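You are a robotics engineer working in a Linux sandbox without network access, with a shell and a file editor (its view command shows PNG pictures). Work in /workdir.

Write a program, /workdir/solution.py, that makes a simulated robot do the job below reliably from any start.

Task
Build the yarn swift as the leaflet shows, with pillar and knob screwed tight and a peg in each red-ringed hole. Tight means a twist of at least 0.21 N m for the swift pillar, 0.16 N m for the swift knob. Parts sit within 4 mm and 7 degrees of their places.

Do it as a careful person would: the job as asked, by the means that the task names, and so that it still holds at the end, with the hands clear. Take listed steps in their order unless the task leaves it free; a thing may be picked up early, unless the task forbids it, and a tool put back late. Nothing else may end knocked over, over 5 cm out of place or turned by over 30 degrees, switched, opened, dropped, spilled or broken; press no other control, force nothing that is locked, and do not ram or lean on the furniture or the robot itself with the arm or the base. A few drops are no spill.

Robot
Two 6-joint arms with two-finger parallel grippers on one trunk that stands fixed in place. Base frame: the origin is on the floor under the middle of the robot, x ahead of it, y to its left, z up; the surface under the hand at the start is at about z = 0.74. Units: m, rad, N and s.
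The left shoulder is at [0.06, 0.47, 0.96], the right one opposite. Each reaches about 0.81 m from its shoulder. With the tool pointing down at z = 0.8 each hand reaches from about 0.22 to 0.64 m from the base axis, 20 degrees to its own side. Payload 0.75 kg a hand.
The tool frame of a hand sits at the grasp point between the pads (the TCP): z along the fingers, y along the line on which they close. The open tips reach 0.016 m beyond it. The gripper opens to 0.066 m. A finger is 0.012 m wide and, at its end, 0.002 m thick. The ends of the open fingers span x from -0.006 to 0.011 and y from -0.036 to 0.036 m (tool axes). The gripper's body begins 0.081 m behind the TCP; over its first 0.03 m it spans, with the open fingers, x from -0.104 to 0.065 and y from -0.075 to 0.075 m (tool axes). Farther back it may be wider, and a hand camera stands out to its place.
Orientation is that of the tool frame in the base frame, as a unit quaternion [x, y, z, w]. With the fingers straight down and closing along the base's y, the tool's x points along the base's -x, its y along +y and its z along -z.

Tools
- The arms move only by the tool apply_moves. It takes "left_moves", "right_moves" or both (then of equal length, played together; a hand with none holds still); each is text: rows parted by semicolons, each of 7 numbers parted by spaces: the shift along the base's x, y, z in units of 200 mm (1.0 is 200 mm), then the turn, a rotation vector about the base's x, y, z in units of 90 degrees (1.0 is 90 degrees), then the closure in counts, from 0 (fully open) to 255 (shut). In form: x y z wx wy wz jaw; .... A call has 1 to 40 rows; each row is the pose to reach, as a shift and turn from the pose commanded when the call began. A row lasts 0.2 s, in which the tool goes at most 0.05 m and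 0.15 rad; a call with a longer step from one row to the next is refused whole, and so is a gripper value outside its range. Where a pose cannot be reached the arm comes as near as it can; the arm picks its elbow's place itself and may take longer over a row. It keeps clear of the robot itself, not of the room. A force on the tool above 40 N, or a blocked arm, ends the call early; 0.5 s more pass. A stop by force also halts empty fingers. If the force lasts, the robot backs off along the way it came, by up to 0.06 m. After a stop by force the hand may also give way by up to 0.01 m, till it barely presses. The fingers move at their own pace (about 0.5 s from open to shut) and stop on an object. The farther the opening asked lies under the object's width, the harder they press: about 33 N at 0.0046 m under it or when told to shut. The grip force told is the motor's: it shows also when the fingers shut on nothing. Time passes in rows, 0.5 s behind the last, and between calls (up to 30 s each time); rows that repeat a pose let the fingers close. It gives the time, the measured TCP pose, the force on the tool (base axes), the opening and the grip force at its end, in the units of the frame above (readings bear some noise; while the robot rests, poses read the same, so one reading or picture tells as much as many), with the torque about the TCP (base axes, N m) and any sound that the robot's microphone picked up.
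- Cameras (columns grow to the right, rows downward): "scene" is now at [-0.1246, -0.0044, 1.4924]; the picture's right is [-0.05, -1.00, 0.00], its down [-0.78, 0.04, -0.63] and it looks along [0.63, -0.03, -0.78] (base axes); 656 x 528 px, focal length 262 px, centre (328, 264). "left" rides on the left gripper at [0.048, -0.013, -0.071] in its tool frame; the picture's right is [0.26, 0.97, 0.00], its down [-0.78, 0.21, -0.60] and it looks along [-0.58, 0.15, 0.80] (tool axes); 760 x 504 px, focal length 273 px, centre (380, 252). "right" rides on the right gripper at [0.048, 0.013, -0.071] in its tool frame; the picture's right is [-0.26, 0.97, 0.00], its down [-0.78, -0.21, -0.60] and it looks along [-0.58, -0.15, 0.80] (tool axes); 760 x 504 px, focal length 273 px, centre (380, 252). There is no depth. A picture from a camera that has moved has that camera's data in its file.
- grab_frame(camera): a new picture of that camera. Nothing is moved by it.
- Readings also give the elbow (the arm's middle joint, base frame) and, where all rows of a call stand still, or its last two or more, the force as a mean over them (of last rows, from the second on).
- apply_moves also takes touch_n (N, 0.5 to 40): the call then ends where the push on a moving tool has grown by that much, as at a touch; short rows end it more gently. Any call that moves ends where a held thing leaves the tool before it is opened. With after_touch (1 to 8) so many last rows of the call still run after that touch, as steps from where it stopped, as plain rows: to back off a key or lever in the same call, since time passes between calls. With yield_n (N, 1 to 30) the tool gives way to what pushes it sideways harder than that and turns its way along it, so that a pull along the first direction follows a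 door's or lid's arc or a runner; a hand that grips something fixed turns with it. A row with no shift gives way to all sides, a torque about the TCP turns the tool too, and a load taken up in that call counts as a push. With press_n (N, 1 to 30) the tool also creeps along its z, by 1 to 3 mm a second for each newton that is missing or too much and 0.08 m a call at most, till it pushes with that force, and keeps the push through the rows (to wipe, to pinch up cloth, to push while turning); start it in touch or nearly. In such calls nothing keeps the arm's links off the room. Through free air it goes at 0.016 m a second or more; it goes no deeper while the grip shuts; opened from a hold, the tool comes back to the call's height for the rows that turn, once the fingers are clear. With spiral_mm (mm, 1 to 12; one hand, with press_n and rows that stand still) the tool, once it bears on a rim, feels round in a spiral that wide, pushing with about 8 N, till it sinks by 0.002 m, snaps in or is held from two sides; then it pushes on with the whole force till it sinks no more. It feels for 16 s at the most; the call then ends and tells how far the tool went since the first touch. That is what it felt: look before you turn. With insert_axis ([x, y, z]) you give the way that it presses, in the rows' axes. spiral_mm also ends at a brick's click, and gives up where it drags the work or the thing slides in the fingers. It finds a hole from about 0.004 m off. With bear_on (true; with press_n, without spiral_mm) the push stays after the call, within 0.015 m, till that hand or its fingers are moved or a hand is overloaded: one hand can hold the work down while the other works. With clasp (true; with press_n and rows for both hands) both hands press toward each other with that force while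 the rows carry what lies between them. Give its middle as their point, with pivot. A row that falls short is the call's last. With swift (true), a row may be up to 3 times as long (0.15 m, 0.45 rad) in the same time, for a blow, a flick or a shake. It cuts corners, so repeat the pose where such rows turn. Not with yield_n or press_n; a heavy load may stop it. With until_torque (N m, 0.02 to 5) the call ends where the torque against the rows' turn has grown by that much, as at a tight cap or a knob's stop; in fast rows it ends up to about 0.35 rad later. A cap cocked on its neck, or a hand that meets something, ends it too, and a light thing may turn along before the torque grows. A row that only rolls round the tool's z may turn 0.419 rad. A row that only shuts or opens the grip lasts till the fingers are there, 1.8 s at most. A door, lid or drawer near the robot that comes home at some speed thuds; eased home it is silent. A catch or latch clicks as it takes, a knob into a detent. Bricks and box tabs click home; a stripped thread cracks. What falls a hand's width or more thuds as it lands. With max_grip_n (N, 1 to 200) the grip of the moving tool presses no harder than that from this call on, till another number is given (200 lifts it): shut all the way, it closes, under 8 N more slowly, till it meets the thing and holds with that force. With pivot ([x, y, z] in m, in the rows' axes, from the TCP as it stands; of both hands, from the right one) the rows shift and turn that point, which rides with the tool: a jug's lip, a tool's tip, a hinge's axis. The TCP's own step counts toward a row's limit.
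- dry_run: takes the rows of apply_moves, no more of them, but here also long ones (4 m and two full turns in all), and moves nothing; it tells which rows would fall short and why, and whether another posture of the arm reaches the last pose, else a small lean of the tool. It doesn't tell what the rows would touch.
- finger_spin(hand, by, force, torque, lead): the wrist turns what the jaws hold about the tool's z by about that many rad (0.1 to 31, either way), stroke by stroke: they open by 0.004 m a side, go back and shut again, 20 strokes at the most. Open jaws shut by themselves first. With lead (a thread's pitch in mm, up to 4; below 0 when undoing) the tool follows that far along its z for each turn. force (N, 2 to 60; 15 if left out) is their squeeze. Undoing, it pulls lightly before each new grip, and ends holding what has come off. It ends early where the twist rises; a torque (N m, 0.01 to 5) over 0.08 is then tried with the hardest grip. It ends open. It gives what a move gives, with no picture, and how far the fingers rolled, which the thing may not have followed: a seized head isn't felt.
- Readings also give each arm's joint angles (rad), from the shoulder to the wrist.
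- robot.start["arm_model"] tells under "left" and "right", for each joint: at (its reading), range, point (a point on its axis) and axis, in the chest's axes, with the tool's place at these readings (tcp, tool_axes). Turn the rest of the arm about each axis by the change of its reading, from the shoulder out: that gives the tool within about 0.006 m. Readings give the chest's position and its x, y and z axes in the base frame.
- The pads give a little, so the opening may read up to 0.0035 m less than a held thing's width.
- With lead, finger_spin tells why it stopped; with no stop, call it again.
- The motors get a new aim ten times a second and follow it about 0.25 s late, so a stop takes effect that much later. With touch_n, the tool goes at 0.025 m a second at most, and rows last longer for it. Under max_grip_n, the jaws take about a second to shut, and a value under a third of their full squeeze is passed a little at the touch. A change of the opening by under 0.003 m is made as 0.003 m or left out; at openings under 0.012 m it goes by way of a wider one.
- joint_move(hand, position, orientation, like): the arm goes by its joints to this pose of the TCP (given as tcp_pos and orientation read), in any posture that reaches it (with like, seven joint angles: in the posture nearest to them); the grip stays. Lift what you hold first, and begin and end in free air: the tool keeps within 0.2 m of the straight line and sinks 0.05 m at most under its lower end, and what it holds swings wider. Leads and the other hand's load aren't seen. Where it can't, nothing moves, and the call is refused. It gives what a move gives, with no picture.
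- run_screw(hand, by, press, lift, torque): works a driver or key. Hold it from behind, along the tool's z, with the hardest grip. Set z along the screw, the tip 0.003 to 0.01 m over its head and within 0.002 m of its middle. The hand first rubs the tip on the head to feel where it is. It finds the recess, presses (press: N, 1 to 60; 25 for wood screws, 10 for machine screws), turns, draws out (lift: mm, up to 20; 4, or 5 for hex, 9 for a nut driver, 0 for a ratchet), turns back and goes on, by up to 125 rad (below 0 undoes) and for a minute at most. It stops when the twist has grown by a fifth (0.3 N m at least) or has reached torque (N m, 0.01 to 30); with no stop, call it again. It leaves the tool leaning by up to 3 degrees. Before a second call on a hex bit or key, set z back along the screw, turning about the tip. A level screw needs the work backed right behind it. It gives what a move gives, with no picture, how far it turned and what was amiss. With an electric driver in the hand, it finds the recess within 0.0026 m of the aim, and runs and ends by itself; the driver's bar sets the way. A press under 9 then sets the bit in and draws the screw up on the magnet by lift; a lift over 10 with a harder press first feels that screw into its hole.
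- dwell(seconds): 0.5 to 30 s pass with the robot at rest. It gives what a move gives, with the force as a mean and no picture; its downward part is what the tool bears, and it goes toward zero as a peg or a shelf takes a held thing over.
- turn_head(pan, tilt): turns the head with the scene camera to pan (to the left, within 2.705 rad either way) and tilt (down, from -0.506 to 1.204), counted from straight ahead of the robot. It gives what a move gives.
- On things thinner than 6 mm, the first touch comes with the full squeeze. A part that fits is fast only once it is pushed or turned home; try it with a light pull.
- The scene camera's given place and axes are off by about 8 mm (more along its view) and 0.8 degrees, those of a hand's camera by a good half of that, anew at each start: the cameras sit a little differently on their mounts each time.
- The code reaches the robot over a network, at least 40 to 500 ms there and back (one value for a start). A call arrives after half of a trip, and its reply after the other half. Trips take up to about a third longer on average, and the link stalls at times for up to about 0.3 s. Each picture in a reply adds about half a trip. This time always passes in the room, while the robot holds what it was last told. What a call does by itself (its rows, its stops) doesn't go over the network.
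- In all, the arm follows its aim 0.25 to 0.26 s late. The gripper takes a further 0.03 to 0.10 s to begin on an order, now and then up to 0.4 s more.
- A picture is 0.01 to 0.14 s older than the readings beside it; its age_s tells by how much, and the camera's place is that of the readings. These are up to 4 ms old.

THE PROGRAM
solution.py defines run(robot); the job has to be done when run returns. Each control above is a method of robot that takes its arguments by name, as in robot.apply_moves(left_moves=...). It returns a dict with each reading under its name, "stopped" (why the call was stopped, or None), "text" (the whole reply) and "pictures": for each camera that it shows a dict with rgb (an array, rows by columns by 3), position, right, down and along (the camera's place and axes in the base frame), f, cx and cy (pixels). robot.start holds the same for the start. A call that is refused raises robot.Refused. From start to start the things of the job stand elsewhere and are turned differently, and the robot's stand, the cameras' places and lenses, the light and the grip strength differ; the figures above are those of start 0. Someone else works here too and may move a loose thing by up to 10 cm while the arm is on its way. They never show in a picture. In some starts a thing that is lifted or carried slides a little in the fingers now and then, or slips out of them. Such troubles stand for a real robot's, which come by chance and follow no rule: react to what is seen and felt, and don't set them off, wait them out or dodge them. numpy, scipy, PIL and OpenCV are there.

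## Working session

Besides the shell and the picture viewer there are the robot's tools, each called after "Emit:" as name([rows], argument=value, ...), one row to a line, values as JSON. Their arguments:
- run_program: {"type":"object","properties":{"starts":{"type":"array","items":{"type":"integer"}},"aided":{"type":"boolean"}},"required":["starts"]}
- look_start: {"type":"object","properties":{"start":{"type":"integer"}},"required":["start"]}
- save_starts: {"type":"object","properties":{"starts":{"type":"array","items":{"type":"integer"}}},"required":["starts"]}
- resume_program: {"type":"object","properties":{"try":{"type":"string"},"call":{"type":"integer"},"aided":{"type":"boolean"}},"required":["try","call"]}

Start 0 reads:
clock: 0.0
left_tcp_pos: [0.4515, 0.3168, 0.9745]
left_orientation: [0.002, 1.0, 0.004, -0.011]
left_wrist_force: [-0.6, 0.2, 0.0]
left_torque: [0.04, 0.0, 0.0]
left_width: 0.0659
left_grasp_force: 0.1
left_joint angles: [0.374, 0.248, 0.0, 1.531, 0.0, 1.386, 0.37]
left_elbow: [0.182, 0.422, 1.236]
right_tcp_pos: [0.3442, -0.0719, 0.9803]
right_orientation: [-0.004, 1.0, -0.01, -0.007]
right_wrist_force: [0.5, -0.4, 0.4]
right_torque: [-0.01, 0.03, 0.0]
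right_width: 0.0659
right_grasp_force: 0.0
right_joint angles: [0.951, 0.494, 0.0, 1.131, 0.002, 1.541, 0.942]
right_elbow: [0.173, -0.3121, 1.1961]
chest position: [0.0, -0.0, 0.9601]
chest axes: [[1.0, -0.0004, 0.0], [0.0004, 1.0, 0.0], [0.0, 0.0, 1.0]]
head pan, tilt: [-0.054, 0.894]
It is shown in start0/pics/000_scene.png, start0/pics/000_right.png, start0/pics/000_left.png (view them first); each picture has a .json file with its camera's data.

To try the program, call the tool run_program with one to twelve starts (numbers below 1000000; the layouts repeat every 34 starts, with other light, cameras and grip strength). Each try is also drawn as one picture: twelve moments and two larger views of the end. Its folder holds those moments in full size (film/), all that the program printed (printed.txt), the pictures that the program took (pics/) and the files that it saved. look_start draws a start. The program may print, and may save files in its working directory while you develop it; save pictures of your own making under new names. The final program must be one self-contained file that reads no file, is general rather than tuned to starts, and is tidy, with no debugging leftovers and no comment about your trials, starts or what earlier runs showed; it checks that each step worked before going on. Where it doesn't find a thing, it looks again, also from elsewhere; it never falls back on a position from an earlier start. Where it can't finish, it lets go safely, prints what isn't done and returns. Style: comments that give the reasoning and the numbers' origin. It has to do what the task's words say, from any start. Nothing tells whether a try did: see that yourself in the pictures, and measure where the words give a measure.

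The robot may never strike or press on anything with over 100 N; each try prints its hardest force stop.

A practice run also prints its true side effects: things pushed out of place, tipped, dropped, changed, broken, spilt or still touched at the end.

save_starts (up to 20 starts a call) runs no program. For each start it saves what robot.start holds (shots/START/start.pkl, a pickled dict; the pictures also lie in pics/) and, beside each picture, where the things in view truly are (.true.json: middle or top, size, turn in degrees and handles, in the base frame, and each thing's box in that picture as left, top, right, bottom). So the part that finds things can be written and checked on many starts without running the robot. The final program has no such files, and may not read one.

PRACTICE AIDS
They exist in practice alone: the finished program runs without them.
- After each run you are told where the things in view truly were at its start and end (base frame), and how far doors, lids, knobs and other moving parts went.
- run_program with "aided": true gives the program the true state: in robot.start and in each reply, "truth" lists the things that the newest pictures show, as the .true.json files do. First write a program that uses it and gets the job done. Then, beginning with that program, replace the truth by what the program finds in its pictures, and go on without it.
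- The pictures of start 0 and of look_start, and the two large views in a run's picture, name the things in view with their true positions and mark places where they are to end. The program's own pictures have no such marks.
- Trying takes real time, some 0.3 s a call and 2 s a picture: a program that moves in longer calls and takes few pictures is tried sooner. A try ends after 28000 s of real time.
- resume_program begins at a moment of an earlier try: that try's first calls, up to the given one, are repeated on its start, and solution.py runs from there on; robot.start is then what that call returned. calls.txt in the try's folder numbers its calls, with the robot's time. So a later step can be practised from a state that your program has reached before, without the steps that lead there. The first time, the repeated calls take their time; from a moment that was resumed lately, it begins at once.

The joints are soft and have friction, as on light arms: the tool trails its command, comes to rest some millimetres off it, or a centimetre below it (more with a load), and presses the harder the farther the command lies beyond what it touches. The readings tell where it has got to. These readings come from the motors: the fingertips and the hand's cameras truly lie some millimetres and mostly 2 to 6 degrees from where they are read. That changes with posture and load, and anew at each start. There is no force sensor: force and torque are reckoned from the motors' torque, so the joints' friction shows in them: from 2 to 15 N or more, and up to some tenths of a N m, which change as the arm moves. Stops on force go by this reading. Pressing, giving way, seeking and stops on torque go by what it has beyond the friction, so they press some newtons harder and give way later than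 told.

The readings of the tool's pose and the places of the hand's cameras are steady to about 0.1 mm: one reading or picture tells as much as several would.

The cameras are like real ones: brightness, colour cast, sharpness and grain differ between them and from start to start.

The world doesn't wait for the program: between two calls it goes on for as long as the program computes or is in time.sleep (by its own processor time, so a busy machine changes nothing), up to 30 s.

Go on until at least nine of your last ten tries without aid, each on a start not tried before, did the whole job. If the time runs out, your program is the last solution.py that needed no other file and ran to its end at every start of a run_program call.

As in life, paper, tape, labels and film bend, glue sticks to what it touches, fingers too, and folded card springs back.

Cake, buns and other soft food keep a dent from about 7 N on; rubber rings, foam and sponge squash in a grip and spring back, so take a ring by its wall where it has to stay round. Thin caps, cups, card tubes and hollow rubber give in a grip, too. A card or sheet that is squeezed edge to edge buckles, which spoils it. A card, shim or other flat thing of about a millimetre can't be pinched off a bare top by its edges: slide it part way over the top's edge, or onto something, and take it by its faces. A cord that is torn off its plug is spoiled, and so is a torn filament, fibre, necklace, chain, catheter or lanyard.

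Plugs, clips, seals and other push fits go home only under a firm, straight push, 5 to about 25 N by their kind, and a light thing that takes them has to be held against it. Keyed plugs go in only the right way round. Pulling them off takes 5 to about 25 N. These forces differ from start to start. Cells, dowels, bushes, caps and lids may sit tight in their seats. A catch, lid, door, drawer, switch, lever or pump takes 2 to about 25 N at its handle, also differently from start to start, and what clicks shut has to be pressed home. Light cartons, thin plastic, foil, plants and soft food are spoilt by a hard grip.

```bash
cd /workdir; ls -laR . | head -50; cat start0/pics/*.json; nproc; python3 -c "import cv2, scipy, numpy; print(cv2.__version__, scipy.__version__, numpy.__version__)"
```

```text
.:
total 16
drwxr-xr-x  4 agent agent 4096 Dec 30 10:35 .
drwxr-xr-x 22 root  root  4096 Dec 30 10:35 ..
drwxr-xr-x  2 agent agent 4096 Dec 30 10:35 pics
drwxr-xr-x  3 agent agent 4096 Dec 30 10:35 start0

./pics:
total 8
drwxr-xr-x 2 agent agent 4096 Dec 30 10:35 .
drwxr-xr-x 4 agent agent 4096 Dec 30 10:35 ..

./start0:
total 12
drwxr-xr-x 3 agent agent 4096 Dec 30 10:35 .
drwxr-xr-x 4 agent agent 4096 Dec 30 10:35 ..
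drwxr-xr-x 2 agent agent 4096 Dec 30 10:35 pics

./start0/pics:
total 1576
drwxr-xr-x 2 agent agent   4096 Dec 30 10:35 .
drwxr-xr-x 3 agent agent   4096 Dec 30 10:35 ..
-rw-r--r-- 1 agent agent    197 Jan  1  1970 000_left.json
-rw-r--r-- 1 agent agent 476124 Jan  1  1970 000_left.png
-rw-r--r-- 1 agent agent    198 Jan  1  1970 000_right.json
-rw-r--r-- 1 agent agent 550527 Jan  1  1970 000_right.png
-rw-r--r-- 1 agent agent    201 Jan  1  1970 000_scene.json
-rw-r--r-- 1 agent agent 558215 Jan  1  1970 000_scene.png
{"position": [0.4051, 0.3048, 1.0468], "right": [-0.2528, 0.9675, 0.0131], "down": [0.7877, 0.1979, 0.5834], "along": [0.5618, 0.1578, -0.812], "f": 273.2, "cx": 380.0, "cy": 252.0, "age_s": 0.105}{"position": [0.2967, -0.0581, 1.0514], "right": [0.2489, 0.9683, -0.0224], "down": [0.7852, -0.1881, 0.59], "along": [0.567, -0.1643, -0.8071], "f": 273.2, "cx": 380.0, "cy": 252.0, "age_s": 0.098}{"position": [-0.1246, -0.0044, 1.4924], "right": [-0.0544, -0.9985, 0.0], "down": [-0.7777, 0.0424, -0.6273], "along": [0.6263, -0.0341, -0.7788], "f": 261.6, "cx": 328.0, "cy": 264.0, "age_s": 0.106}2
4.12.0 1.16.1 2.3.5
```

View /workdir/start0/pics/000_scene.png

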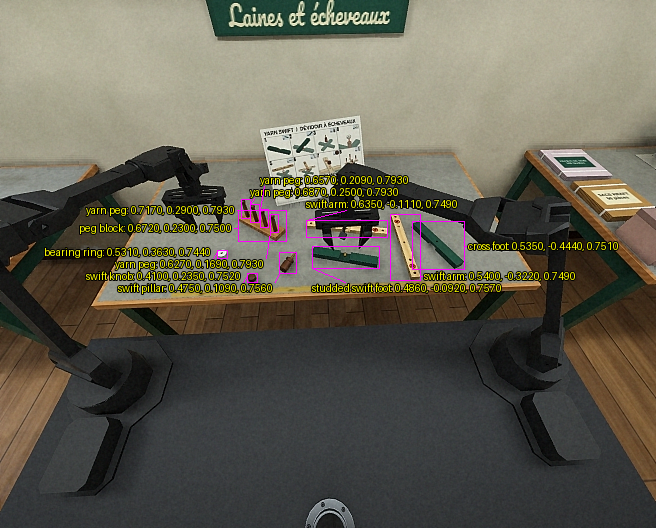

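View /workdir/start0/pics/000_right.png

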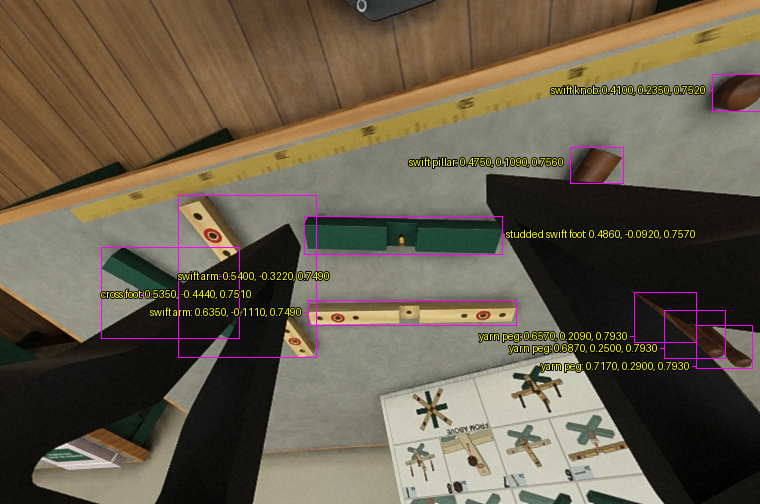

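View /workdir/start0/pics/000_left.png

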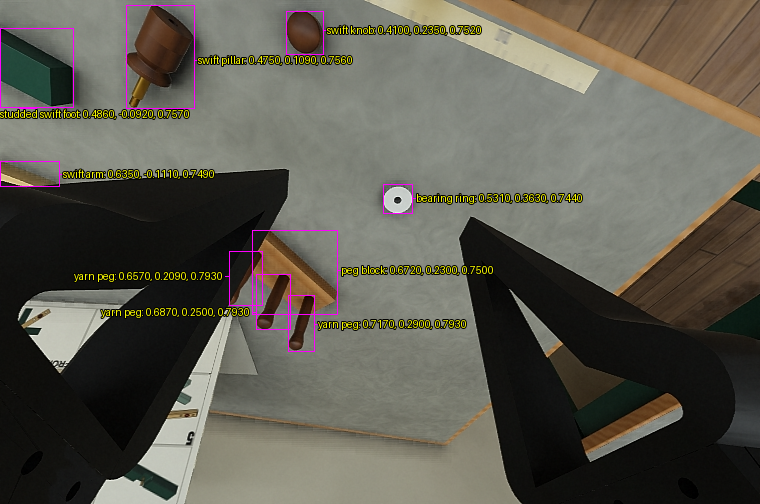

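Emit:
save_starts(starts=[0,1,2,3,4,5,6,7,8,9,10,11,12,13,14,15,16,17,18,19])

```text
shots/0: start.pkl, pics/000_scene.true.json, pics/000_right.true.json, pics/000_left.true.json
shots/1: start.pkl, 
shots/2: start.pkl, pics/000_scene.true.json, pics/000_right.true.json, pics/000_left.true.json
shots/3: start.pkl, pics/000_scene.true.json, pics/000_right.true.json, pics/000_left.true.json
shots/4: start.pkl, pics/000_scene.true.json, pics/000_right.true.json, pics/000_left.true.json
shots/5: start.pkl, pics/000_scene.true.json, pics/000_right.true.json, pics/000_left.true.json
shots/6: start.pkl, pics/000_scene.true.json, pics/000_right.true.json, pics/000_left.true.json
shots/7: start.pkl, 
shots/8: start.pkl, pics/000_scene.true.json, pics/000_right.true.json, pics/000_left.true.json
shots/9: start.pkl, pics/000_scene.true.json, pics/000_right.true.json, pics/000_left.true.json
shots/10: start.pkl, pics/000_scene.true.json, pics/000_right.true.json, pics/000_left.true.json
shots/11: start.pkl, 
shots/12: start.pkl, 
shots/13: start.pkl, 
shots/14: start.pkl, 
shots/15: start.pkl, pics/000_scene.true.json, pics/000_right.true.json, pics/000_left.true.json
shots/16: start.pkl, pics/000_scene.true.json, pics/000_right.true.json, pics/000_left.true.json
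shots/17: start.pkl, 
shots/18: start.pkl, 
shots/19: start.pkl, pics/000_scene.true.json, pics/000_right.true.json, pics/000_left.true.json
```

Emit:
look_start(start=1)

```text
clock: 0.0
left_tcp_pos: [0.3875, 0.345, 0.9968]
left_orientation: [0.0, 1.0, 0.004, -0.01]
left_wrist_force: [0.1, 0.0, -0.8]
left_torque: [-0.04, -0.04, 0.0]
left_width: 0.0661
left_grasp_force: 0.1
left_joint angles: [0.365, 0.007, 0.0, 1.777, 0.0, 1.382, 0.363]
left_elbow: [0.1181, 0.4479, 1.26]
right_tcp_pos: [0.3507, -0.0078, 0.9793]
right_orientation: [-0.004, 1.0, -0.011, -0.007]
right_wrist_force: [1.0, 1.9, 0.6]
right_torque: [-0.05, 0.0, 0.01]
right_width: 0.0661
right_grasp_force: 0.0
right_joint angles: [1.009, 0.794, 0.0, 0.606, 0.002, 1.768, 1.0]
right_elbow: [0.196, -0.2541, 1.1282]
chest position: [0.0001, -0.0002, 0.9599]
chest axes: [[1.0, -0.0004, 0.0], [0.0004, 1.0, 0.0], [0.0, 0.0, 1.0]]
head pan, tilt: [0.063, 0.843]
pictures: runs/002_start1/pics/000_scene.png, runs/002_start1/pics/000_right.png, runs/002_start1/pics/000_left.png
```

```bash
cd /workdir; ls -R shots/0 shots/1 runs | head -60; cat shots/0/pics/000_scene.true.json; python3 -c "
import pickle
d=pickle.load(open('shots/0/start.pkl','rb'))
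for k,v in d.items():
    if k=='pictures':
        for c,p in v.items(): print(c,{a:(b.shape if a=='rgb' else b) for a,b in p.items()})
    else: print(k,':',v)
"
```

```text
runs:
002_start1

runs/002_start1:
pics

runs/002_start1/pics:
000_left.json
000_left.png
000_right.json
000_right.png
000_scene.json
000_scene.png

shots/0:
pics
start.pkl

shots/0/pics:
000_left.json
000_left.png
000_left.true.json
000_right.json
000_right.png
000_right.true.json
000_scene.json
000_scene.png
000_scene.true.json

shots/1:
pics
start.pkl

shots/1/pics:
000_left.json
000_left.png
000_right.json
000_right.png
000_scene.json
000_scene.png
{"time_s": 0.0, "things": [{"name": "studded swift foot", "centre": [0.486, -0.092, 0.757], "size": [0.24, 0.036, 0.034], "yaw": -106.0, "tilt": 0, "foot_top_z": [0.74, 0.774], "box": [312, 246, 379, 268]}, {"name": "cross foot", "centre": [0.535, -0.444, 0.751], "size": [0.24, 0.036, 0.022], "yaw": 25.0, "tilt": 180, "foot_top_z": [0.74, 0.762], "box": [412, 221, 464, 269]}, {"name": "bearing ring", "centre": [0.531, 0.363, 0.744], "size": [0.034, 0.034, 0.009], "yaw": -52.0, "tilt": 0, "foot_top_z": [0.74, 0.749], "box": [217, 250, 227, 258]}, {"name": "swift arm", "centre": [0.635, -0.111, 0.749], "size": [0.32, 0.03, 0.018], "yaw": -101.0, "tilt": 0, "foot_top_z": [0.74, 0.758], "box": [306, 220, 387, 237]}, {"name": "swift arm", "centre": [0.54, -0.322, 0.749], "size": [0.32, 0.03, 0.018], "yaw": 2.0, "tilt": 180, "foot_top_z": [0.74, 0.758], "box": [390, 214, 420, 280]}, {"name": "yarn peg", "centre": [0.717, 0.29, 0.793], "size": [0.018, 0.018, 0.099], "yaw": -127.0, "tilt": 0, "foot_top_z": [0.744, 0.843], "box": [241, 199, 250, 218]}, {"name": "yarn peg", "centre": [0.687, 0.25, 0.793], "size": [0.018, 0.018, 0.099], "yaw": -127.0, "tilt":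 0, "foot_top_z": [0.744, 0.843], "box": [250, 204, 259, 222]}, {"name": "yarn peg", "centre": [0.657, 0.209, 0.793], "size": [0.018, 0.018, 0.099], "yaw": -127.0, "tilt": 0, "foot_top_z": [0.744, 0.843], "box": [260, 209, 268, 227]}, {"name": "yarn peg", "centre": [0.627, 0.169, 0.793], "size": [0.018, 0.018, 0.099], "yaw": -127.0, "tilt": 0, "foot_top_z": [0.744, 0.843], "box": [270, 214, 278, 232]}, {"name": "swift pillar", "centre": [0.475, 0.109, 0.756], "size": [0.032, 0.032, 0.089], "yaw": 151.0, "tilt": 89, "foot_top_z": [0.739, 0.773], "box": [279, 252, 296, 273]}, {"name": "swift knob", "centre": [0.41, 0.235, 0.752], "size": [0.028, 0.028, 0.024], "yaw": 153.0, "tilt": 0, "foot_top_z": [0.74, 0.764], "box": [247, 273, 257, 282]}, {"name": "peg block", "centre": [0.672, 0.23, 0.75], "size": [0.2, 0.06, 0.02], "yaw": -127.0, "tilt": 0, "foot_top_z": [0.74, 0.76], "box": [238, 210, 286, 241]}]}stopped : None
text : clock: 0.0
left_tcp_pos: [0.4515, 0.3168, 0.9745]
left_orientation: [0.002, 1.0, 0.004, -0.011]
left_wrist_force: [-0.6, 0.2, 0.0]
left_torque: [0.04, 0.0, 0.0]
left_width: 0.0659
left_grasp_force: 0.1
left_joint angles: [0.374, 0.248, 0.0, 1.531, 0.0, 1.386, 0.37]
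left_elbow: [0.182, 0.422, 1.236]
right_tcp_pos: [0.3442, -0.0719, 0.9803]
right_orientation: [-0.004, 1.0, -0.01, -0.007]
right_wrist_force: [0.5, -0.4, 0.4]
right_torque: [-0.01, 0.03, 0.0]
right_width: 0.0659
right_grasp_force: 0.0
right_joint angles: [0.951, 0.494, 0.0, 1.131, 0.002, 1.541, 0.942]
right_elbow: [0.173, -0.3121, 1.1961]
chest position: [0.0, -0.0, 0.9601]
chest axes: [[1.0, -0.0004, 0.0], [0.0004, 1.0, 0.0], [0.0, 0.0, 1.0]]
head pan, tilt: [-0.054, 0.894]
clock : 0.0
left_tcp_pos : [0.4515, 0.3168, 0.9745]
left_orientation : [0.002, 1.0, 0.004, -0.011]
left_wrist_force : [-0.6, 0.2, 0.0]
left_torque : [0.04, 0.0, 0.0]
left_width : 0.0659
left_grasp_force : 0.1
left_joint angles : [0.374, 0.248, 0.0, 1.531, 0.0, 1.386, 0.37]
left_elbow : [0.182, 0.422, 1.236]
right_tcp_pos : [0.3442, -0.0719, 0.9803]
right_orientation : [-0.004, 1.0, -0.01, -0.007]
right_wrist_force : [0.5, -0.4, 0.4]
right_torque : [-0.01, 0.03, 0.0]
right_width : 0.0659
right_grasp_force : 0.0
right_joint angles : [0.951, 0.494, 0.0, 1.131, 0.002, 1.541, 0.942]
right_elbow : [0.173, -0.3121, 1.1961]
chest position : [0.0, -0.0, 0.9601]
chest axes : [[1.0, -0.0004, 0.0], [0.0004, 1.0, 0.0], [0.0, 0.0, 1.0]]
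head pan, tilt : [-0.054, 0.894]
scene {'position': array([-0.1246, -0.0044,  1.4924]), 'right': array([-0.0544, -0.9985,  0.    ]), 'down': array([-0.7777,  0.0424, -0.6273]), 'along': array([ 0.6263, -0.0341, -0.7788]), 'f': 261.6, 'cx': 328.0, 'cy': 264.0, 'age_s': 0.106, 'rgb': (528, 656, 3)}
right {'position': array([ 0.2967, -0.0581,  1.0514]), 'right': array([ 0.2489,  0.9683, -0.0224]), 'down': array([ 0.7852, -0.1881,  0.59  ]), 'along': array([ 0.567 , -0.1643, -0.8071]), 'f': 273.2, 'cx': 380.0, 'cy': 252.0, 'age_s': 0.098, 'rgb': (504, 760, 3)}
left {'position': array([0.4051, 0.3048, 1.0468]), 'right': array([-0.2528,  0.9675,  0.0131]), 'down': array([0.7877, 0.1979, 0.5834]), 'along': array([ 0.5618,  0.1578, -0.812 ]), 'f': 273.2, 'cx': 380.0, 'cy': 252.0, 'age_s': 0.105, 'rgb': (504, 760, 3)}
arm_model : {'left': {'at': [0.37315, 0.24784, 0.0, 1.53065, -0.00052, 1.38597, 0.36966], 'range': [[-3.05433, 3.05433], [-1.81514, 1.22173], [0.0, 0.0], [0.03491, 3.10669], [-3.05433, 3.05433], [-1.8326, 2.19911], [-3.05433, 3.05433]], 'point': [[0.06, 0.47, -0.048], [0.06, 0.47, 0.0], [0.06, 0.47, 0.0], [0.1823, 0.4221, 0.2762], [0.3645, 0.3508, 0.235], [0.4556, 0.3151, 0.2144], [0.4534, 0.316, 0.1097]], 'axis': [[0.0, 0.0, -1.0], [0.3646, 0.9312, 0.0], [0.0, 0.0, 0.0], [0.3646, 0.9312, 0.0], [-0.9111, 0.3568, 0.2062], [0.3647, 0.9311, 0.0005], [0.0211, -0.0088, 0.9997]], 'slides': [False, False, False, False, False, False, False], 'tcp': [0.4515, 0.3168, 0.0147], 'tool_axes': [[-0.9998, 0.0028, 0.0203], [0.003, 1.0, 0.0088], [-0.0203, 0.0088, -0.9998]]}, 'right': {'at': [0.95068, 0.49323, 0.0, 1.13132, 0.0014, 1.54147, 0.94213], 'range': [[-3.05433, 3.05433], [-1.81514, 1.22173], [0.0, 0.0], [0.03491, 3.10669], [-3.05433, 3.05433], [-1.8326, 2.19911], [-3.05433,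 3.05433]], 'point': [[0.06, -0.47, -0.0481], [0.06, -0.47, 0.0], [0.06, -0.47, 0.0], [0.173, -0.3117, 0.236], [0.2891, -0.1492, 0.2253], [0.3471, -0.0679, 0.2199], [0.3455, -0.0699, 0.1152]], 'axis': [[0.0, 0.0, 1.0], [-0.8138, 0.5811, 0.0], [0.0, 0.0, 0.0], [-0.8138, 0.5811, 0.0], [0.5803, 0.8126, -0.0538], [-0.8138, 0.5812, 0.0014], [-0.0154, -0.0191, -0.9997]], 'slides': [False, False, False, False, False, False, False], 'tcp': [0.3441, -0.0717, 0.0202], 'tool_axes': [[-0.9999, -0.0076, 0.0148], [-0.0078, 0.9998, -0.019], [-0.0146, -0.0191, -0.9997]]}}
```

View /workdir/runs/002_start1/pics/000_scene.png

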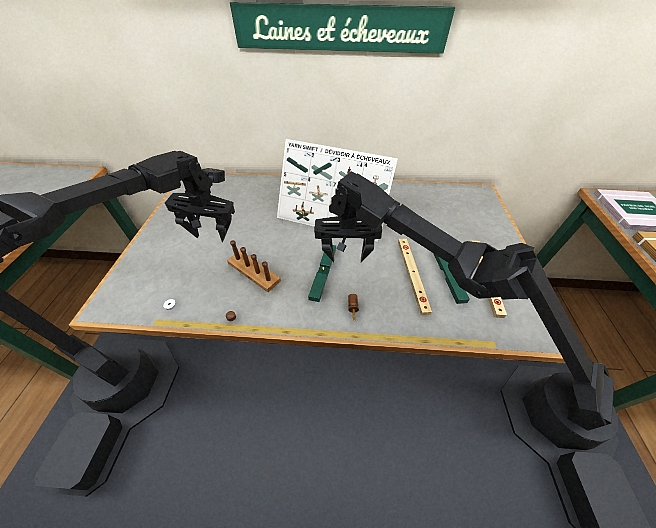

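```bash
cd /workdir; mkdir -p dev; cat > dev/mont.py <<'E'
import pickle,cv2,numpy as np,sys
ims=[]
for s in range(int(sys.argv[1]),int(sys.argv[2])):
    d=pickle.load(open(f'shots/{s}/start.pkl','rb'))
    im=d['pictures']['scene']['rgb'][100:380,60:600][:,:,::-1].copy()
    im=cv2.resize(im,None,fx=1.5,fy=1.5,interpolation=cv2.INTER_CUBIC)
    cv2.putText(im,str(s),(5,25),0,1,(0,0,255),2)
    ims.append(im)
while len(ims)%2: ims.append(ims[0]*0)
cv2.imwrite(sys.argv[3],np.vstack([np.hstack(ims[i:i+2]) for i in range(0,len(ims),2)]))
E
python3 dev/mont.py 0 6 dev/m0.png; python3 dev/mont.py 6 12 dev/m1.png; python3 dev/mont.py 12 18 dev/m2.png
python3 - <<'E'
import json,glob,os
for s in range(20):
    f=f'/workdir/shots/{s}/pics/000_scene.true.json'
    if not os.path.exists(f): continue
    print('==',s)
    for t in json.load(open(f))['things']:
        print('  ',t['name'],t['centre'],t['size'],t['yaw'],t['tilt'],{k:v for k,v in t.items() if k not in('name','centre','size','yaw','tilt','box')})
E
```

```text
== 0
   studded swift foot [0.486, -0.092, 0.757] [0.24, 0.036, 0.034] -106.0 0 {'foot_top_z': [0.74, 0.774]}
   cross foot [0.535, -0.444, 0.751] [0.24, 0.036, 0.022] 25.0 180 {'foot_top_z': [0.74, 0.762]}
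   bearing ring [0.531, 0.363, 0.744] [0.034, 0.034, 0.009] -52.0 0 {'foot_top_z': [0.74, 0.749]}
   swift arm [0.635, -0.111, 0.749] [0.32, 0.03, 0.018] -101.0 0 {'foot_top_z': [0.74, 0.758]}
   swift arm [0.54, -0.322, 0.749] [0.32, 0.03, 0.018] 2.0 180 {'foot_top_z': [0.74, 0.758]}
   yarn peg [0.717, 0.29, 0.793] [0.018, 0.018, 0.099] -127.0 0 {'foot_top_z': [0.744, 0.843]}
   yarn peg [0.687, 0.25, 0.793] [0.018, 0.018, 0.099] -127.0 0 {'foot_top_z': [0.744, 0.843]}
   yarn peg [0.657, 0.209, 0.793] [0.018, 0.018, 0.099] -127.0 0 {'foot_top_z': [0.744, 0.843]}
   yarn peg [0.627, 0.169, 0.793] [0.018, 0.018, 0.099] -127.0 0 {'foot_top_z': [0.744, 0.843]}
   swift pillar [0.475, 0.109, 0.756] [0.032, 0.032, 0.089] 151.0 89 {'foot_top_z': [0.739, 0.773]}
   swift knob [0.41, 0.235, 0.752] [0.028, 0.028, 0.024] 153.0 0 {'foot_top_z': [0.74, 0.764]}
   peg block [0.672, 0.23, 0.75] [0.2, 0.06, 0.02] -127.0 0 {'foot_top_z': [0.74, 0.76]}
== 2
   studded swift foot [0.425, -0.216, 0.757] [0.24, 0.036, 0.034] -14.0 0 {'foot_top_z': [0.74, 0.774]}
   cross foot [0.451, -0.554, 0.751] [0.24, 0.036, 0.022] -5.0 180 {'foot_top_z': [0.74, 0.762]}
   bearing ring [0.522, -0.068, 0.744] [0.034, 0.034, 0.009] -150.0 0 {'foot_top_z': [0.74, 0.749]}
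   swift arm [0.422, -0.411, 0.749] [0.32, 0.03, 0.018] 1.0 0 {'foot_top_z': [0.74, 0.758]}
   swift arm [0.453, -0.486, 0.749] [0.32, 0.03, 0.018] 3.0 180 {'foot_top_z': [0.74, 0.758]}
   yarn peg [0.414, 0.1, 0.793] [0.018, 0.018, 0.099] -125.0 0 {'foot_top_z': [0.744, 0.843]}
   yarn peg [0.386, 0.059, 0.793] [0.018, 0.018, 0.099] -125.0 0 {'foot_top_z': [0.744, 0.843]}
   yarn peg [0.357, 0.018, 0.793] [0.018, 0.018, 0.099] -125.0 0 {'foot_top_z': [0.744, 0.843]}
   yarn peg [0.329, -0.024, 0.793] [0.018, 0.018, 0.099] -125.0 0 {'foot_top_z': [0.744, 0.843]}
   swift pillar [0.631, 0.207, 0.756] [0.032, 0.032, 0.089] 158.0 89 {'foot_top_z': [0.739, 0.773]}
   swift knob [0.353, 0.188, 0.752] [0.028, 0.028, 0.024] 122.0 0 {'foot_top_z': [0.74, 0.764]}
   peg block [0.372, 0.038, 0.75] [0.2, 0.06, 0.02] -125.0 0 {'foot_top_z': [0.74, 0.76]}
== 3
   studded swift foot [0.574, -0.142, 0.757] [0.24, 0.036, 0.034] 132.0 0 {'foot_top_z': [0.74, 0.774]}
   cross foot [0.557, -0.505, 0.751] [0.24, 0.036, 0.022] -3.0 180 {'foot_top_z': [0.74, 0.762]}
   bearing ring [0.643, 0.207, 0.744] [0.034, 0.034, 0.009] -27.0 0 {'foot_top_z': [0.74, 0.749]}
   swift arm [0.611, -0.58, 0.749] [0.32, 0.03, 0.018] -175.0 0 {'foot_top_z': [0.74, 0.758]}
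   swift arm [0.565, -0.331, 0.749] [0.32, 0.03, 0.018] 21.0 180 {'foot_top_z': [0.74, 0.758]}
   yarn peg [0.572, 0.28, 0.793] [0.018, 0.018, 0.099] -94.0 0 {'foot_top_z': [0.744, 0.843]}
   yarn peg [0.568, 0.231, 0.793] [0.018, 0.018, 0.099] -94.0 0 {'foot_top_z': [0.744, 0.843]}
   yarn peg [0.564, 0.181, 0.793] [0.018, 0.018, 0.099] -94.0 0 {'foot_top_z': [0.744, 0.843]}
   yarn peg [0.56, 0.131, 0.793] [0.018, 0.018, 0.099] -94.0 0 {'foot_top_z': [0.744, 0.843]}
   swift pillar [0.452, 0.328, 0.756] [0.032, 0.032, 0.089] 114.0 89 {'foot_top_z': [0.739, 0.773]}
   swift knob [0.343, -0.067, 0.752] [0.028, 0.028, 0.024] 122.0 0 {'foot_top_z': [0.74, 0.764]}
== 4
   studded swift foot [0.422, 0.009, 0.757] [0.24, 0.036, 0.034] -106.0 0 {'foot_top_z': [0.74, 0.774]}
   cross foot [0.378, -0.375, 0.751] [0.24, 0.036, 0.022] 22.0 180 {'foot_top_z': [0.74, 0.762]}
   bearing ring [0.571, 0.546, 0.744] [0.034, 0.034, 0.009] -44.0 0 {'foot_top_z': [0.74, 0.749]}
   swift arm [0.416, -0.188, 0.749] [0.32, 0.03, 0.018] -15.0 0 {'foot_top_z': [0.74, 0.758]}
   swift arm [0.45, -0.28, 0.749] [0.32, 0.03, 0.018] 0.0 180 {'foot_top_z': [0.74, 0.758]}
   yarn peg [0.428, 0.38, 0.793] [0.018, 0.018, 0.099] -90.0 0 {'foot_top_z': [0.744, 0.843]}
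   yarn peg [0.428, 0.33, 0.793] [0.018, 0.018, 0.099] -90.0 0 {'foot_top_z': [0.744, 0.843]}
   yarn peg [0.428, 0.28, 0.793] [0.018, 0.018, 0.099] -90.0 0 {'foot_top_z': [0.744, 0.843]}
   yarn peg [0.429, 0.23, 0.793] [0.018, 0.018, 0.099] -90.0 0 {'foot_top_z': [0.744, 0.843]}
   swift pillar [0.566, 0.148, 0.756] [0.032, 0.032, 0.089] 73.0 89 {'foot_top_z': [0.739, 0.773]}
   swift knob [0.34, 0.313, 0.752] [0.028, 0.028, 0.024] -124.0 0 {'foot_top_z': [0.74, 0.764]}
   peg block [0.428, 0.305, 0.75] [0.2, 0.06, 0.02] -90.0 0 {'foot_top_z': [0.74, 0.76]}
== 5
   studded swift foot [0.387, -0.013, 0.757] [0.24, 0.036, 0.034] 89.0 0 {'foot_top_z': [0.74, 0.774]}
   cross foot [0.462, -0.479, 0.751] [0.24, 0.036, 0.022] 20.0 180 {'foot_top_z': [0.74, 0.762]}
   bearing ring [0.302, 0.141, 0.744] [0.034, 0.034, 0.009] 3.0 0 {'foot_top_z': [0.74, 0.749]}
   swift arm [0.434, -0.327, 0.749] [0.32, 0.03, 0.018] 2.0 0 {'foot_top_z': [0.74, 0.758]}
   swift arm [0.472, -0.384, 0.749] [0.32, 0.03, 0.018] 0.0 180 {'foot_top_z': [0.74, 0.758]}
   yarn peg [0.4, 0.383, 0.793] [0.018, 0.018, 0.099] -68.0 0 {'foot_top_z': [0.744, 0.843]}
   yarn peg [0.419, 0.336, 0.793] [0.018, 0.018, 0.099] -68.0 0 {'foot_top_z': [0.744, 0.843]}
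   yarn peg [0.437, 0.29, 0.793] [0.018, 0.018, 0.099] -68.0 0 {'foot_top_z': [0.744, 0.843]}
   yarn peg [0.456, 0.243, 0.793] [0.018, 0.018, 0.099] -68.0 0 {'foot_top_z': [0.744, 0.843]}
   swift pillar [0.306, 0.346, 0.756] [0.032, 0.032, 0.089] -113.0 89 {'foot_top_z': [0.739, 0.773]}
   swift knob [0.454, 0.146, 0.752] [0.028, 0.028, 0.024] -117.0 0 {'foot_top_z': [0.74, 0.764]}
   peg block [0.428, 0.313, 0.75] [0.2, 0.06, 0.02] -68.0 0 {'foot_top_z': [0.74, 0.76]}
   leaflet [0.692, 0.068, 0.873] [0.42, 0.193, 0.265] -84.0 0 {'foot_top_z': [0.74, 1.005]}
== 6
   studded swift foot [0.482, -0.136, 0.757] [0.24, 0.036, 0.034] 7.0 0 {'foot_top_z': [0.74, 0.774]}
   cross foot [0.618, -0.458, 0.751] [0.24, 0.036, 0.022] 9.0 180 {'foot_top_z': [0.74, 0.762]}
   bearing ring [0.481, 0.394, 0.744] [0.034, 0.034, 0.009] -143.0 0 {'foot_top_z': [0.74, 0.749]}
   swift arm [0.575, -0.283, 0.749] [0.32, 0.03, 0.018] -3.0 0 {'foot_top_z': [0.74, 0.758]}
   swift arm [0.53, -0.366, 0.749] [0.32, 0.03, 0.018] 3.0 180 {'foot_top_z': [0.74, 0.758]}
   yarn peg [0.592, 0.335, 0.793] [0.018, 0.018, 0.099] -88.0 0 {'foot_top_z': [0.744, 0.843]}
   yarn peg [0.594, 0.285, 0.793] [0.018, 0.018, 0.099] -88.0 0 {'foot_top_z': [0.744, 0.843]}
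   yarn peg [0.595, 0.235, 0.793] [0.018, 0.018, 0.099] -88.0 0 {'foot_top_z': [0.744, 0.843]}
   yarn peg [0.597, 0.185, 0.793] [0.018, 0.018, 0.099] -88.0 0 {'foot_top_z': [0.744, 0.843]}
   swift pillar [0.485, 0.129, 0.756] [0.032, 0.032, 0.089] 23.0 89 {'foot_top_z': [0.739, 0.773]}
   swift knob [0.474, 0.033, 0.752] [0.028, 0.028, 0.024] -158.0 0 {'foot_top_z': [0.74, 0.764]}
== 8
   studded swift foot [0.459, 0.177, 0.757] [0.24, 0.036, 0.034] -9.0 0 {'foot_top_z': [0.74, 0.774]}
   cross foot [0.436, -0.371, 0.751] [0.24, 0.036, 0.022] 11.0 180 {'foot_top_z': [0.74, 0.762]}
   bearing ring [0.275, 0.349, 0.744] [0.034, 0.034, 0.009] -126.0 0 {'foot_top_z': [0.74, 0.749]}
   swift arm [0.575, -0.063, 0.749] [0.32, 0.03, 0.018] 127.0 0 {'foot_top_z': [0.74, 0.758]}
   swift arm [0.468, -0.243, 0.749] [0.32, 0.03, 0.018] 0.0 180 {'foot_top_z': [0.74, 0.758]}
   yarn peg [0.577, 0.4, 0.793] [0.018, 0.018, 0.099] -64.0 0 {'foot_top_z': [0.744, 0.843]}
   yarn peg [0.599, 0.355, 0.793] [0.018, 0.018, 0.099] -64.0 0 {'foot_top_z': [0.744, 0.843]}
   yarn peg [0.62, 0.31, 0.793] [0.018, 0.018, 0.099] -64.0 0 {'foot_top_z': [0.744, 0.843]}
   yarn peg [0.642, 0.265, 0.793] [0.018, 0.018, 0.099] -64.0 0 {'foot_top_z': [0.744, 0.843]}
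   swift pillar [0.363, 0.341, 0.756] [0.032, 0.032, 0.089] -132.0 89 {'foot_top_z': [0.739, 0.773]}
   swift knob [0.436, 0.502, 0.752] [0.028, 0.028, 0.024] -117.0 0 {'foot_top_z': [0.74, 0.764]}
   peg block [0.61, 0.333, 0.75] [0.2, 0.06, 0.02] -64.0 0 {'foot_top_z': [0.74, 0.76]}
== 9
   studded swift foot [0.445, 0.078, 0.757] [0.24, 0.036, 0.034] -168.0 0 {'foot_top_z': [0.74, 0.774]}
   cross foot [0.567, -0.429, 0.751] [0.24, 0.036, 0.022] 4.0 180 {'foot_top_z': [0.74, 0.762]}
   bearing ring [0.308, 0.255, 0.744] [0.034, 0.034, 0.009] -18.0 0 {'foot_top_z': [0.74, 0.749]}
   swift arm [0.431, -0.089, 0.749] [0.32, 0.03, 0.018] -14.0 0 {'foot_top_z': [0.74, 0.758]}
   swift arm [0.441, -0.301, 0.749] [0.32, 0.03, 0.018] 18.0 180 {'foot_top_z': [0.74, 0.758]}
   yarn peg [0.616, 0.309, 0.793] [0.018, 0.018, 0.099] -84.0 0 {'foot_top_z': [0.744, 0.843]}
   yarn peg [0.621, 0.259, 0.793] [0.018, 0.018, 0.099] -84.0 0 {'foot_top_z': [0.744, 0.843]}
   yarn peg [0.626, 0.21, 0.793] [0.018, 0.018, 0.099] -84.0 0 {'foot_top_z': [0.744, 0.843]}
   yarn peg [0.631, 0.16, 0.793] [0.018, 0.018, 0.099] -84.0 0 {'foot_top_z': [0.744, 0.843]}
   swift pillar [0.444, 0.191, 0.756] [0.032, 0.032, 0.089] -137.0 89 {'foot_top_z': [0.739, 0.773]}
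   swift knob [0.517, 0.335, 0.752] [0.028, 0.028, 0.024] 165.0 0 {'foot_top_z': [0.74, 0.764]}
   peg block [0.623, 0.235, 0.75] [0.2, 0.06, 0.02] -84.0 0 {'foot_top_z': [0.74, 0.76]}
== 10
   studded swift foot [0.414, -0.065, 0.757] [0.24, 0.036, 0.034] 57.0 0 {'foot_top_z': [0.74, 0.774]}
   cross foot [0.417, -0.505, 0.751] [0.24, 0.036, 0.022] 24.0 180 {'foot_top_z': [0.74, 0.762]}
   bearing ring [0.312, 0.322, 0.744] [0.034, 0.034, 0.009] 19.0 0 {'foot_top_z': [0.74, 0.749]}
   swift arm [0.363, -0.237, 0.749] [0.32, 0.03, 0.018] -1.0 0 {'foot_top_z': [0.74, 0.758]}
   swift arm [0.49, -0.345, 0.749] [0.32, 0.03, 0.018] -1.0 180 {'foot_top_z': [0.74, 0.758]}
   yarn peg [0.4, 0.361, 0.793] [0.018, 0.018, 0.099] -75.0 0 {'foot_top_z': [0.744, 0.843]}
   yarn peg [0.413, 0.313, 0.793] [0.018, 0.018, 0.099] -75.0 0 {'foot_top_z': [0.744, 0.843]}
   yarn peg [0.426, 0.265, 0.793] [0.018, 0.018, 0.099] -75.0 0 {'foot_top_z': [0.744, 0.843]}
   yarn peg [0.439, 0.216, 0.793] [0.018, 0.018, 0.099] -75.0 0 {'foot_top_z': [0.744, 0.843]}
   swift pillar [0.525, 0.256, 0.756] [0.032, 0.032, 0.089] -82.0 89 {'foot_top_z': [0.739, 0.773]}
   swift knob [0.383, 0.131, 0.752] [0.028, 0.028, 0.024] 93.0 0 {'foot_top_z': [0.74, 0.764]}
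   peg block [0.419, 0.289, 0.75] [0.2, 0.06, 0.02] -75.0 0 {'foot_top_z': [0.74, 0.76]}
   leaflet [0.751, 0.014, 0.873] [0.42, 0.193, 0.265] -83.0 0 {'foot_top_z': [0.74, 1.005]}
== 15
   studded swift foot [0.45, -0.11, 0.757] [0.24, 0.036, 0.034] 175.0 0 {'foot_top_z': [0.74, 0.774]}
   cross foot [0.523, -0.361, 0.751] [0.24, 0.036, 0.022] 5.0 180 {'foot_top_z': [0.74, 0.762]}
   bearing ring [0.534, 0.002, 0.744] [0.034, 0.034, 0.009] -114.0 0 {'foot_top_z': [0.74, 0.749]}
   swift arm [0.466, -0.21, 0.749] [0.32, 0.03, 0.018] 8.0 0 {'foot_top_z': [0.74, 0.758]}
   swift arm [0.447, -0.286, 0.749] [0.32, 0.03, 0.018] 2.0 180 {'foot_top_z': [0.74, 0.758]}
   yarn peg [0.521, 0.486, 0.793] [0.018, 0.018, 0.099] -123.0 0 {'foot_top_z': [0.744, 0.843]}
   yarn peg [0.494, 0.444, 0.793] [0.018, 0.018, 0.099] -123.0 0 {'foot_top_z': [0.744, 0.843]}
   yarn peg [0.466, 0.402, 0.793] [0.018, 0.018, 0.099] -123.0 0 {'foot_top_z': [0.744, 0.843]}
   yarn peg [0.439, 0.36, 0.793] [0.018, 0.018, 0.099] -123.0 0 {'foot_top_z': [0.744, 0.843]}
   swift pillar [0.455, 0.03, 0.756] [0.032, 0.032, 0.089] 122.0 89 {'foot_top_z': [0.739, 0.773]}
   swift knob [0.273, 0.419, 0.752] [0.028, 0.028, 0.024] 135.0 0 {'foot_top_z': [0.74, 0.764]}
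   peg block [0.48, 0.423, 0.75] [0.2, 0.06, 0.02] -123.0 0 {'foot_top_z': [0.74, 0.76]}
== 16
   studded swift foot [0.62, -0.122, 0.757] [0.24, 0.036, 0.034] -60.0 0 {'foot_top_z': [0.74, 0.774]}
   cross foot [0.612, -0.485, 0.751] [0.24, 0.036, 0.022] 0.0 180 {'foot_top_z': [0.74, 0.762]}
   bearing ring [0.482, 0.251, 0.744] [0.034, 0.034, 0.009] 10.0 0 {'foot_top_z': [0.74, 0.749]}
   swift arm [0.526, -0.306, 0.749] [0.32, 0.03, 0.018] 0.0 0 {'foot_top_z': [0.74, 0.758]}
   swift arm [0.589, -0.384, 0.749] [0.32, 0.03, 0.018] 8.0 180 {'foot_top_z': [0.74, 0.758]}
   yarn peg [0.621, 0.361, 0.793] [0.018, 0.018, 0.099] -87.0 0 {'foot_top_z': [0.744, 0.843]}
   yarn peg [0.624, 0.311, 0.793] [0.018, 0.018, 0.099] -87.0 0 {'foot_top_z': [0.744, 0.843]}
   yarn peg [0.627, 0.262, 0.793] [0.018, 0.018, 0.099] -87.0 0 {'foot_top_z': [0.744, 0.843]}
   yarn peg [0.629, 0.212, 0.793] [0.018, 0.018, 0.099] -87.0 0 {'foot_top_z': [0.744, 0.843]}
   swift pillar [0.406, 0.35, 0.756] [0.032, 0.032, 0.089] 119.0 89 {'foot_top_z': [0.739, 0.773]}
   swift knob [0.43, -0.106, 0.752] [0.028, 0.028, 0.024] 129.0 0 {'foot_top_z': [0.74, 0.764]}
== 19
   studded swift foot [0.504, -0.14, 0.757] [0.24, 0.036, 0.034] -117.0 0 {'foot_top_z': [0.74, 0.774]}
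   cross foot [0.611, -0.5, 0.751] [0.24, 0.036, 0.022] 2.0 180 {'foot_top_z': [0.74, 0.762]}
   bearing ring [0.361, 0.051, 0.744] [0.034, 0.034, 0.009] 77.0 0 {'foot_top_z': [0.74, 0.749]}
   swift arm [0.662, -0.327, 0.749] [0.32, 0.03, 0.018] -13.0 0 {'foot_top_z': [0.74, 0.758]}
   swift arm [0.558, -0.413, 0.749] [0.32, 0.03, 0.018] 2.0 180 {'foot_top_z': [0.74, 0.758]}
   yarn peg [0.521, 0.26, 0.793] [0.018, 0.018, 0.099] -84.0 0 {'foot_top_z': [0.744, 0.843]}
   yarn peg [0.527, 0.21, 0.793] [0.018, 0.018, 0.099] -84.0 0 {'foot_top_z': [0.744, 0.843]}
   yarn peg [0.532, 0.161, 0.793] [0.018, 0.018, 0.099] -84.0 0 {'foot_top_z': [0.744, 0.843]}
   yarn peg [0.538, 0.111, 0.793] [0.018, 0.018, 0.099] -84.0 0 {'foot_top_z': [0.744, 0.843]}
   swift pillar [0.437, 0.064, 0.756] [0.032, 0.032, 0.089] 61.0 89 {'foot_top_z': [0.739, 0.773]}
   swift knob [0.716, 0.324, 0.752] [0.028, 0.028, 0.024] 116.0 0 {'foot_top_z': [0.74, 0.764]}
```

Emit:
save_starts(starts=[20,21,22,23,24,25,26,27,28,29,30,31,32,33])

```text
shots/20: start.pkl, pics/000_scene.true.json, pics/000_right.true.json, pics/000_left.true.json
shots/21: start.pkl, pics/000_scene.true.json, pics/000_right.true.json, pics/000_left.true.json
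shots/22: start.pkl, 
shots/23: start.pkl, 
shots/24: start.pkl, pics/000_scene.true.json, pics/000_right.true.json, pics/000_left.true.json
shots/25: start.pkl, 
shots/26: start.pkl, 
shots/27: start.pkl, 
shots/28: start.pkl, pics/000_scene.true.json, pics/000_right.true.json, pics/000_left.true.json
shots/29: start.pkl, pics/000_scene.true.json, pics/000_right.true.json, pics/000_left.true.json
shots/30: start.pkl, pics/000_scene.true.json, pics/000_right.true.json, pics/000_left.true.json
shots/31: start.pkl, 
shots/32: start.pkl, 
shots/33: start.pkl, pics/000_scene.true.json, pics/000_right.true.json, pics/000_left.true.json
```

View /workdir/dev/m0.png

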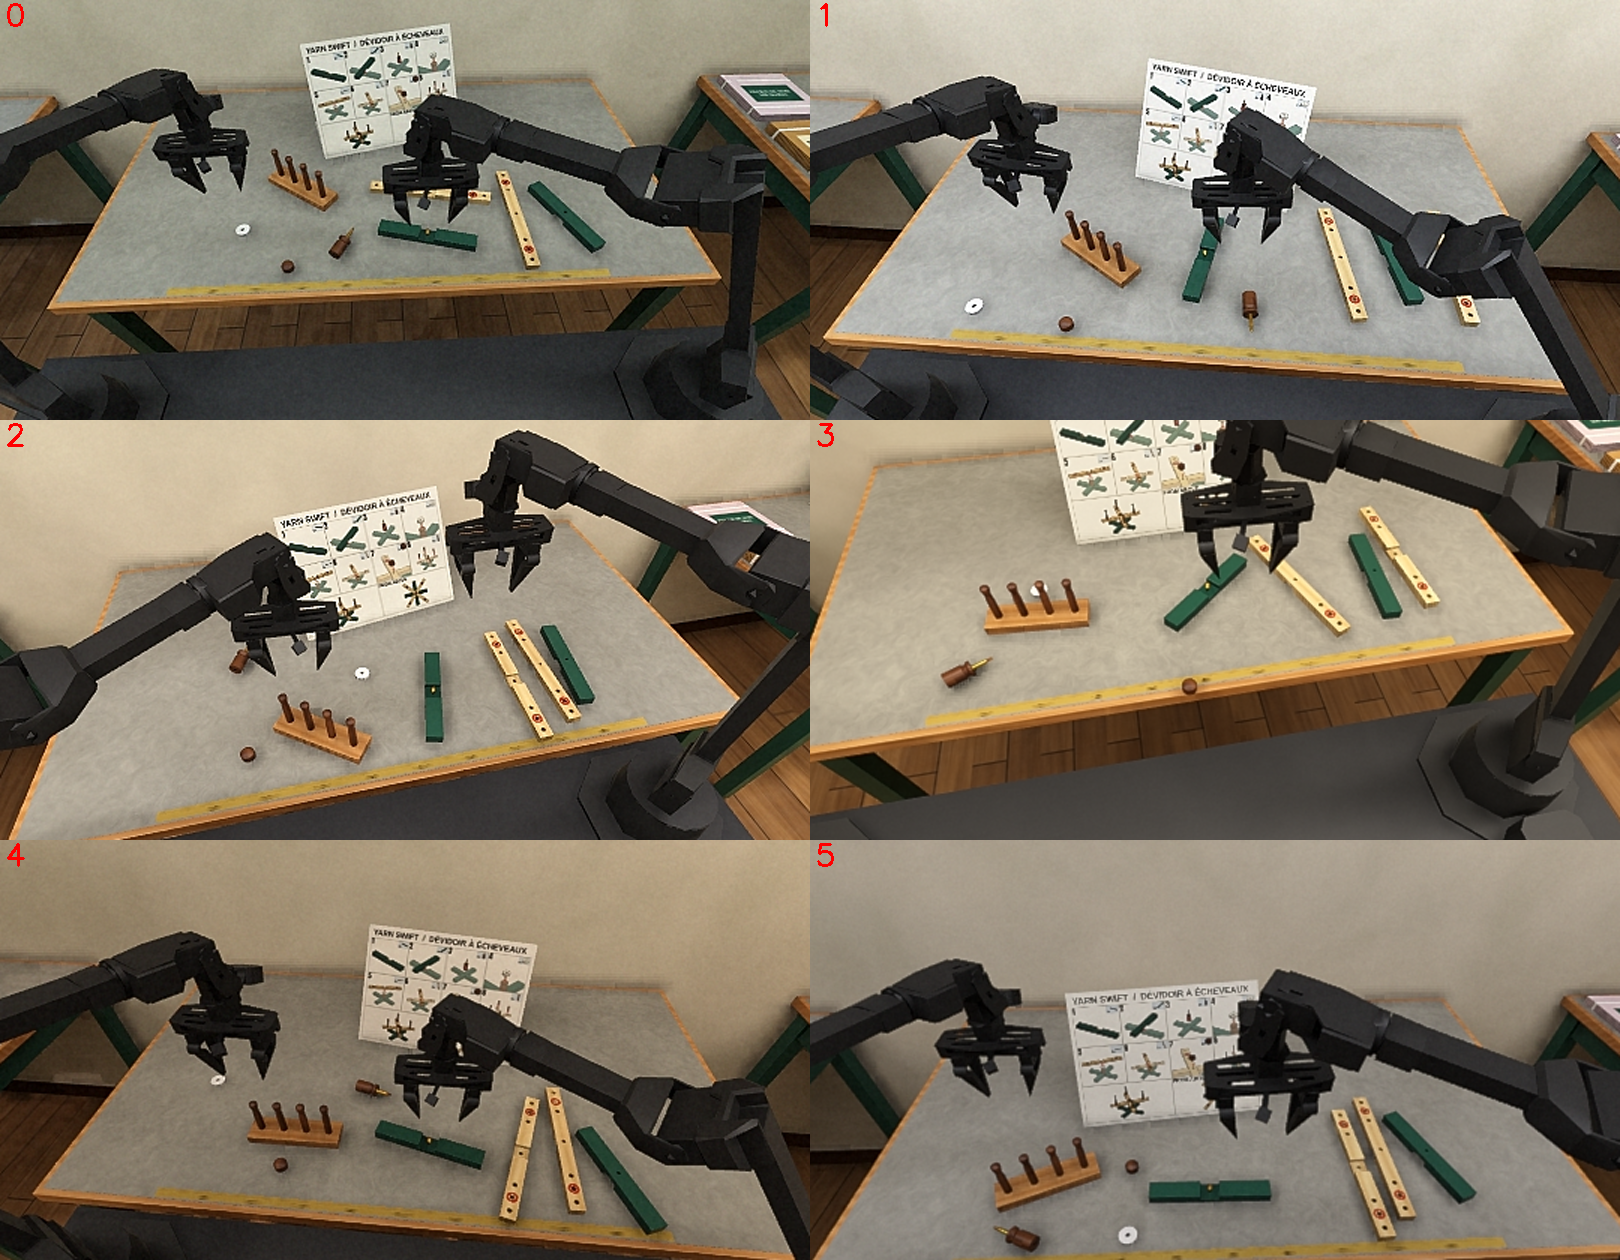

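```bash
cd /workdir; python3 - <<'E'
import json,glob,os
for s in range(20,34):
    f=f'/workdir/shots/{s}/pics/000_scene.true.json'
    if not os.path.exists(f): continue
    print('==',s, ' | '.join('%s %.2f,%.2f,%d'%(t['name'].replace('swift ','')[:7],t['centre'][0],t['centre'][1],t['yaw']) for t in json.load(open(f))['things'] if t['name']!='yarn peg'))
E
```

```text
== 20 studded 0.36,0.14,-113 | cross f 0.41,-0.46,18 | bearing 0.66,0.20,-134 | arm 0.48,-0.19,34 | arm 0.48,-0.36,3 | pillar 0.58,0.03,-121 | knob 0.33,-0.03,-124 | peg blo 0.53,0.30,-90
== 21 studded 0.49,-0.04,59 | cross f 0.54,-0.44,10 | bearing 0.42,0.30,130 | arm 0.35,-0.14,95 | arm 0.45,-0.34,-6 | pillar 0.32,0.12,18 | knob 0.50,0.49,48 | peg blo 0.59,0.20,-72
== 24 studded 0.49,-0.16,-77 | cross f 0.56,-0.41,9 | bearing 0.29,0.02,-176 | arm 0.39,-0.10,-92 | arm 0.55,-0.33,-5 | pillar 0.32,0.15,141 | knob 0.42,0.16,32 | peg blo 0.40,0.34,-63
== 28 studded 0.49,-0.20,-150 | cross f 0.41,-0.53,-6 | bearing 0.46,0.32,-102 | arm 0.40,-0.34,4 | arm 0.44,-0.42,-2 | pillar 0.31,0.35,77 | knob 0.43,-0.01,-54 | peg blo 0.39,0.18,-62
== 29 studded 0.49,-0.16,85 | cross f 0.58,-0.55,-26 | bearing 0.56,0.25,13 | arm 0.47,-0.33,3 | arm 0.52,-0.41,5 | pillar 0.40,-0.08,46 | knob 0.53,0.41,76 | peg blo 0.45,0.14,-102
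== 30 studded 0.40,-0.10,-16 | cross f 0.49,-0.49,27 | bearing 0.36,0.01,-136 | arm 0.40,-0.28,-7 | arm 0.44,-0.38,-3 | pillar 0.33,0.08,8 | knob 0.38,0.21,-78
== 33 studded 0.46,-0.08,-13 | cross f 0.52,-0.44,15 | bearing 0.55,0.09,-12 | arm 0.42,-0.24,-171 | arm 0.45,-0.34,4 | pillar 0.37,0.11,60 | knob 0.39,0.19,-134 | peg blo 0.53,0.32,-85
```

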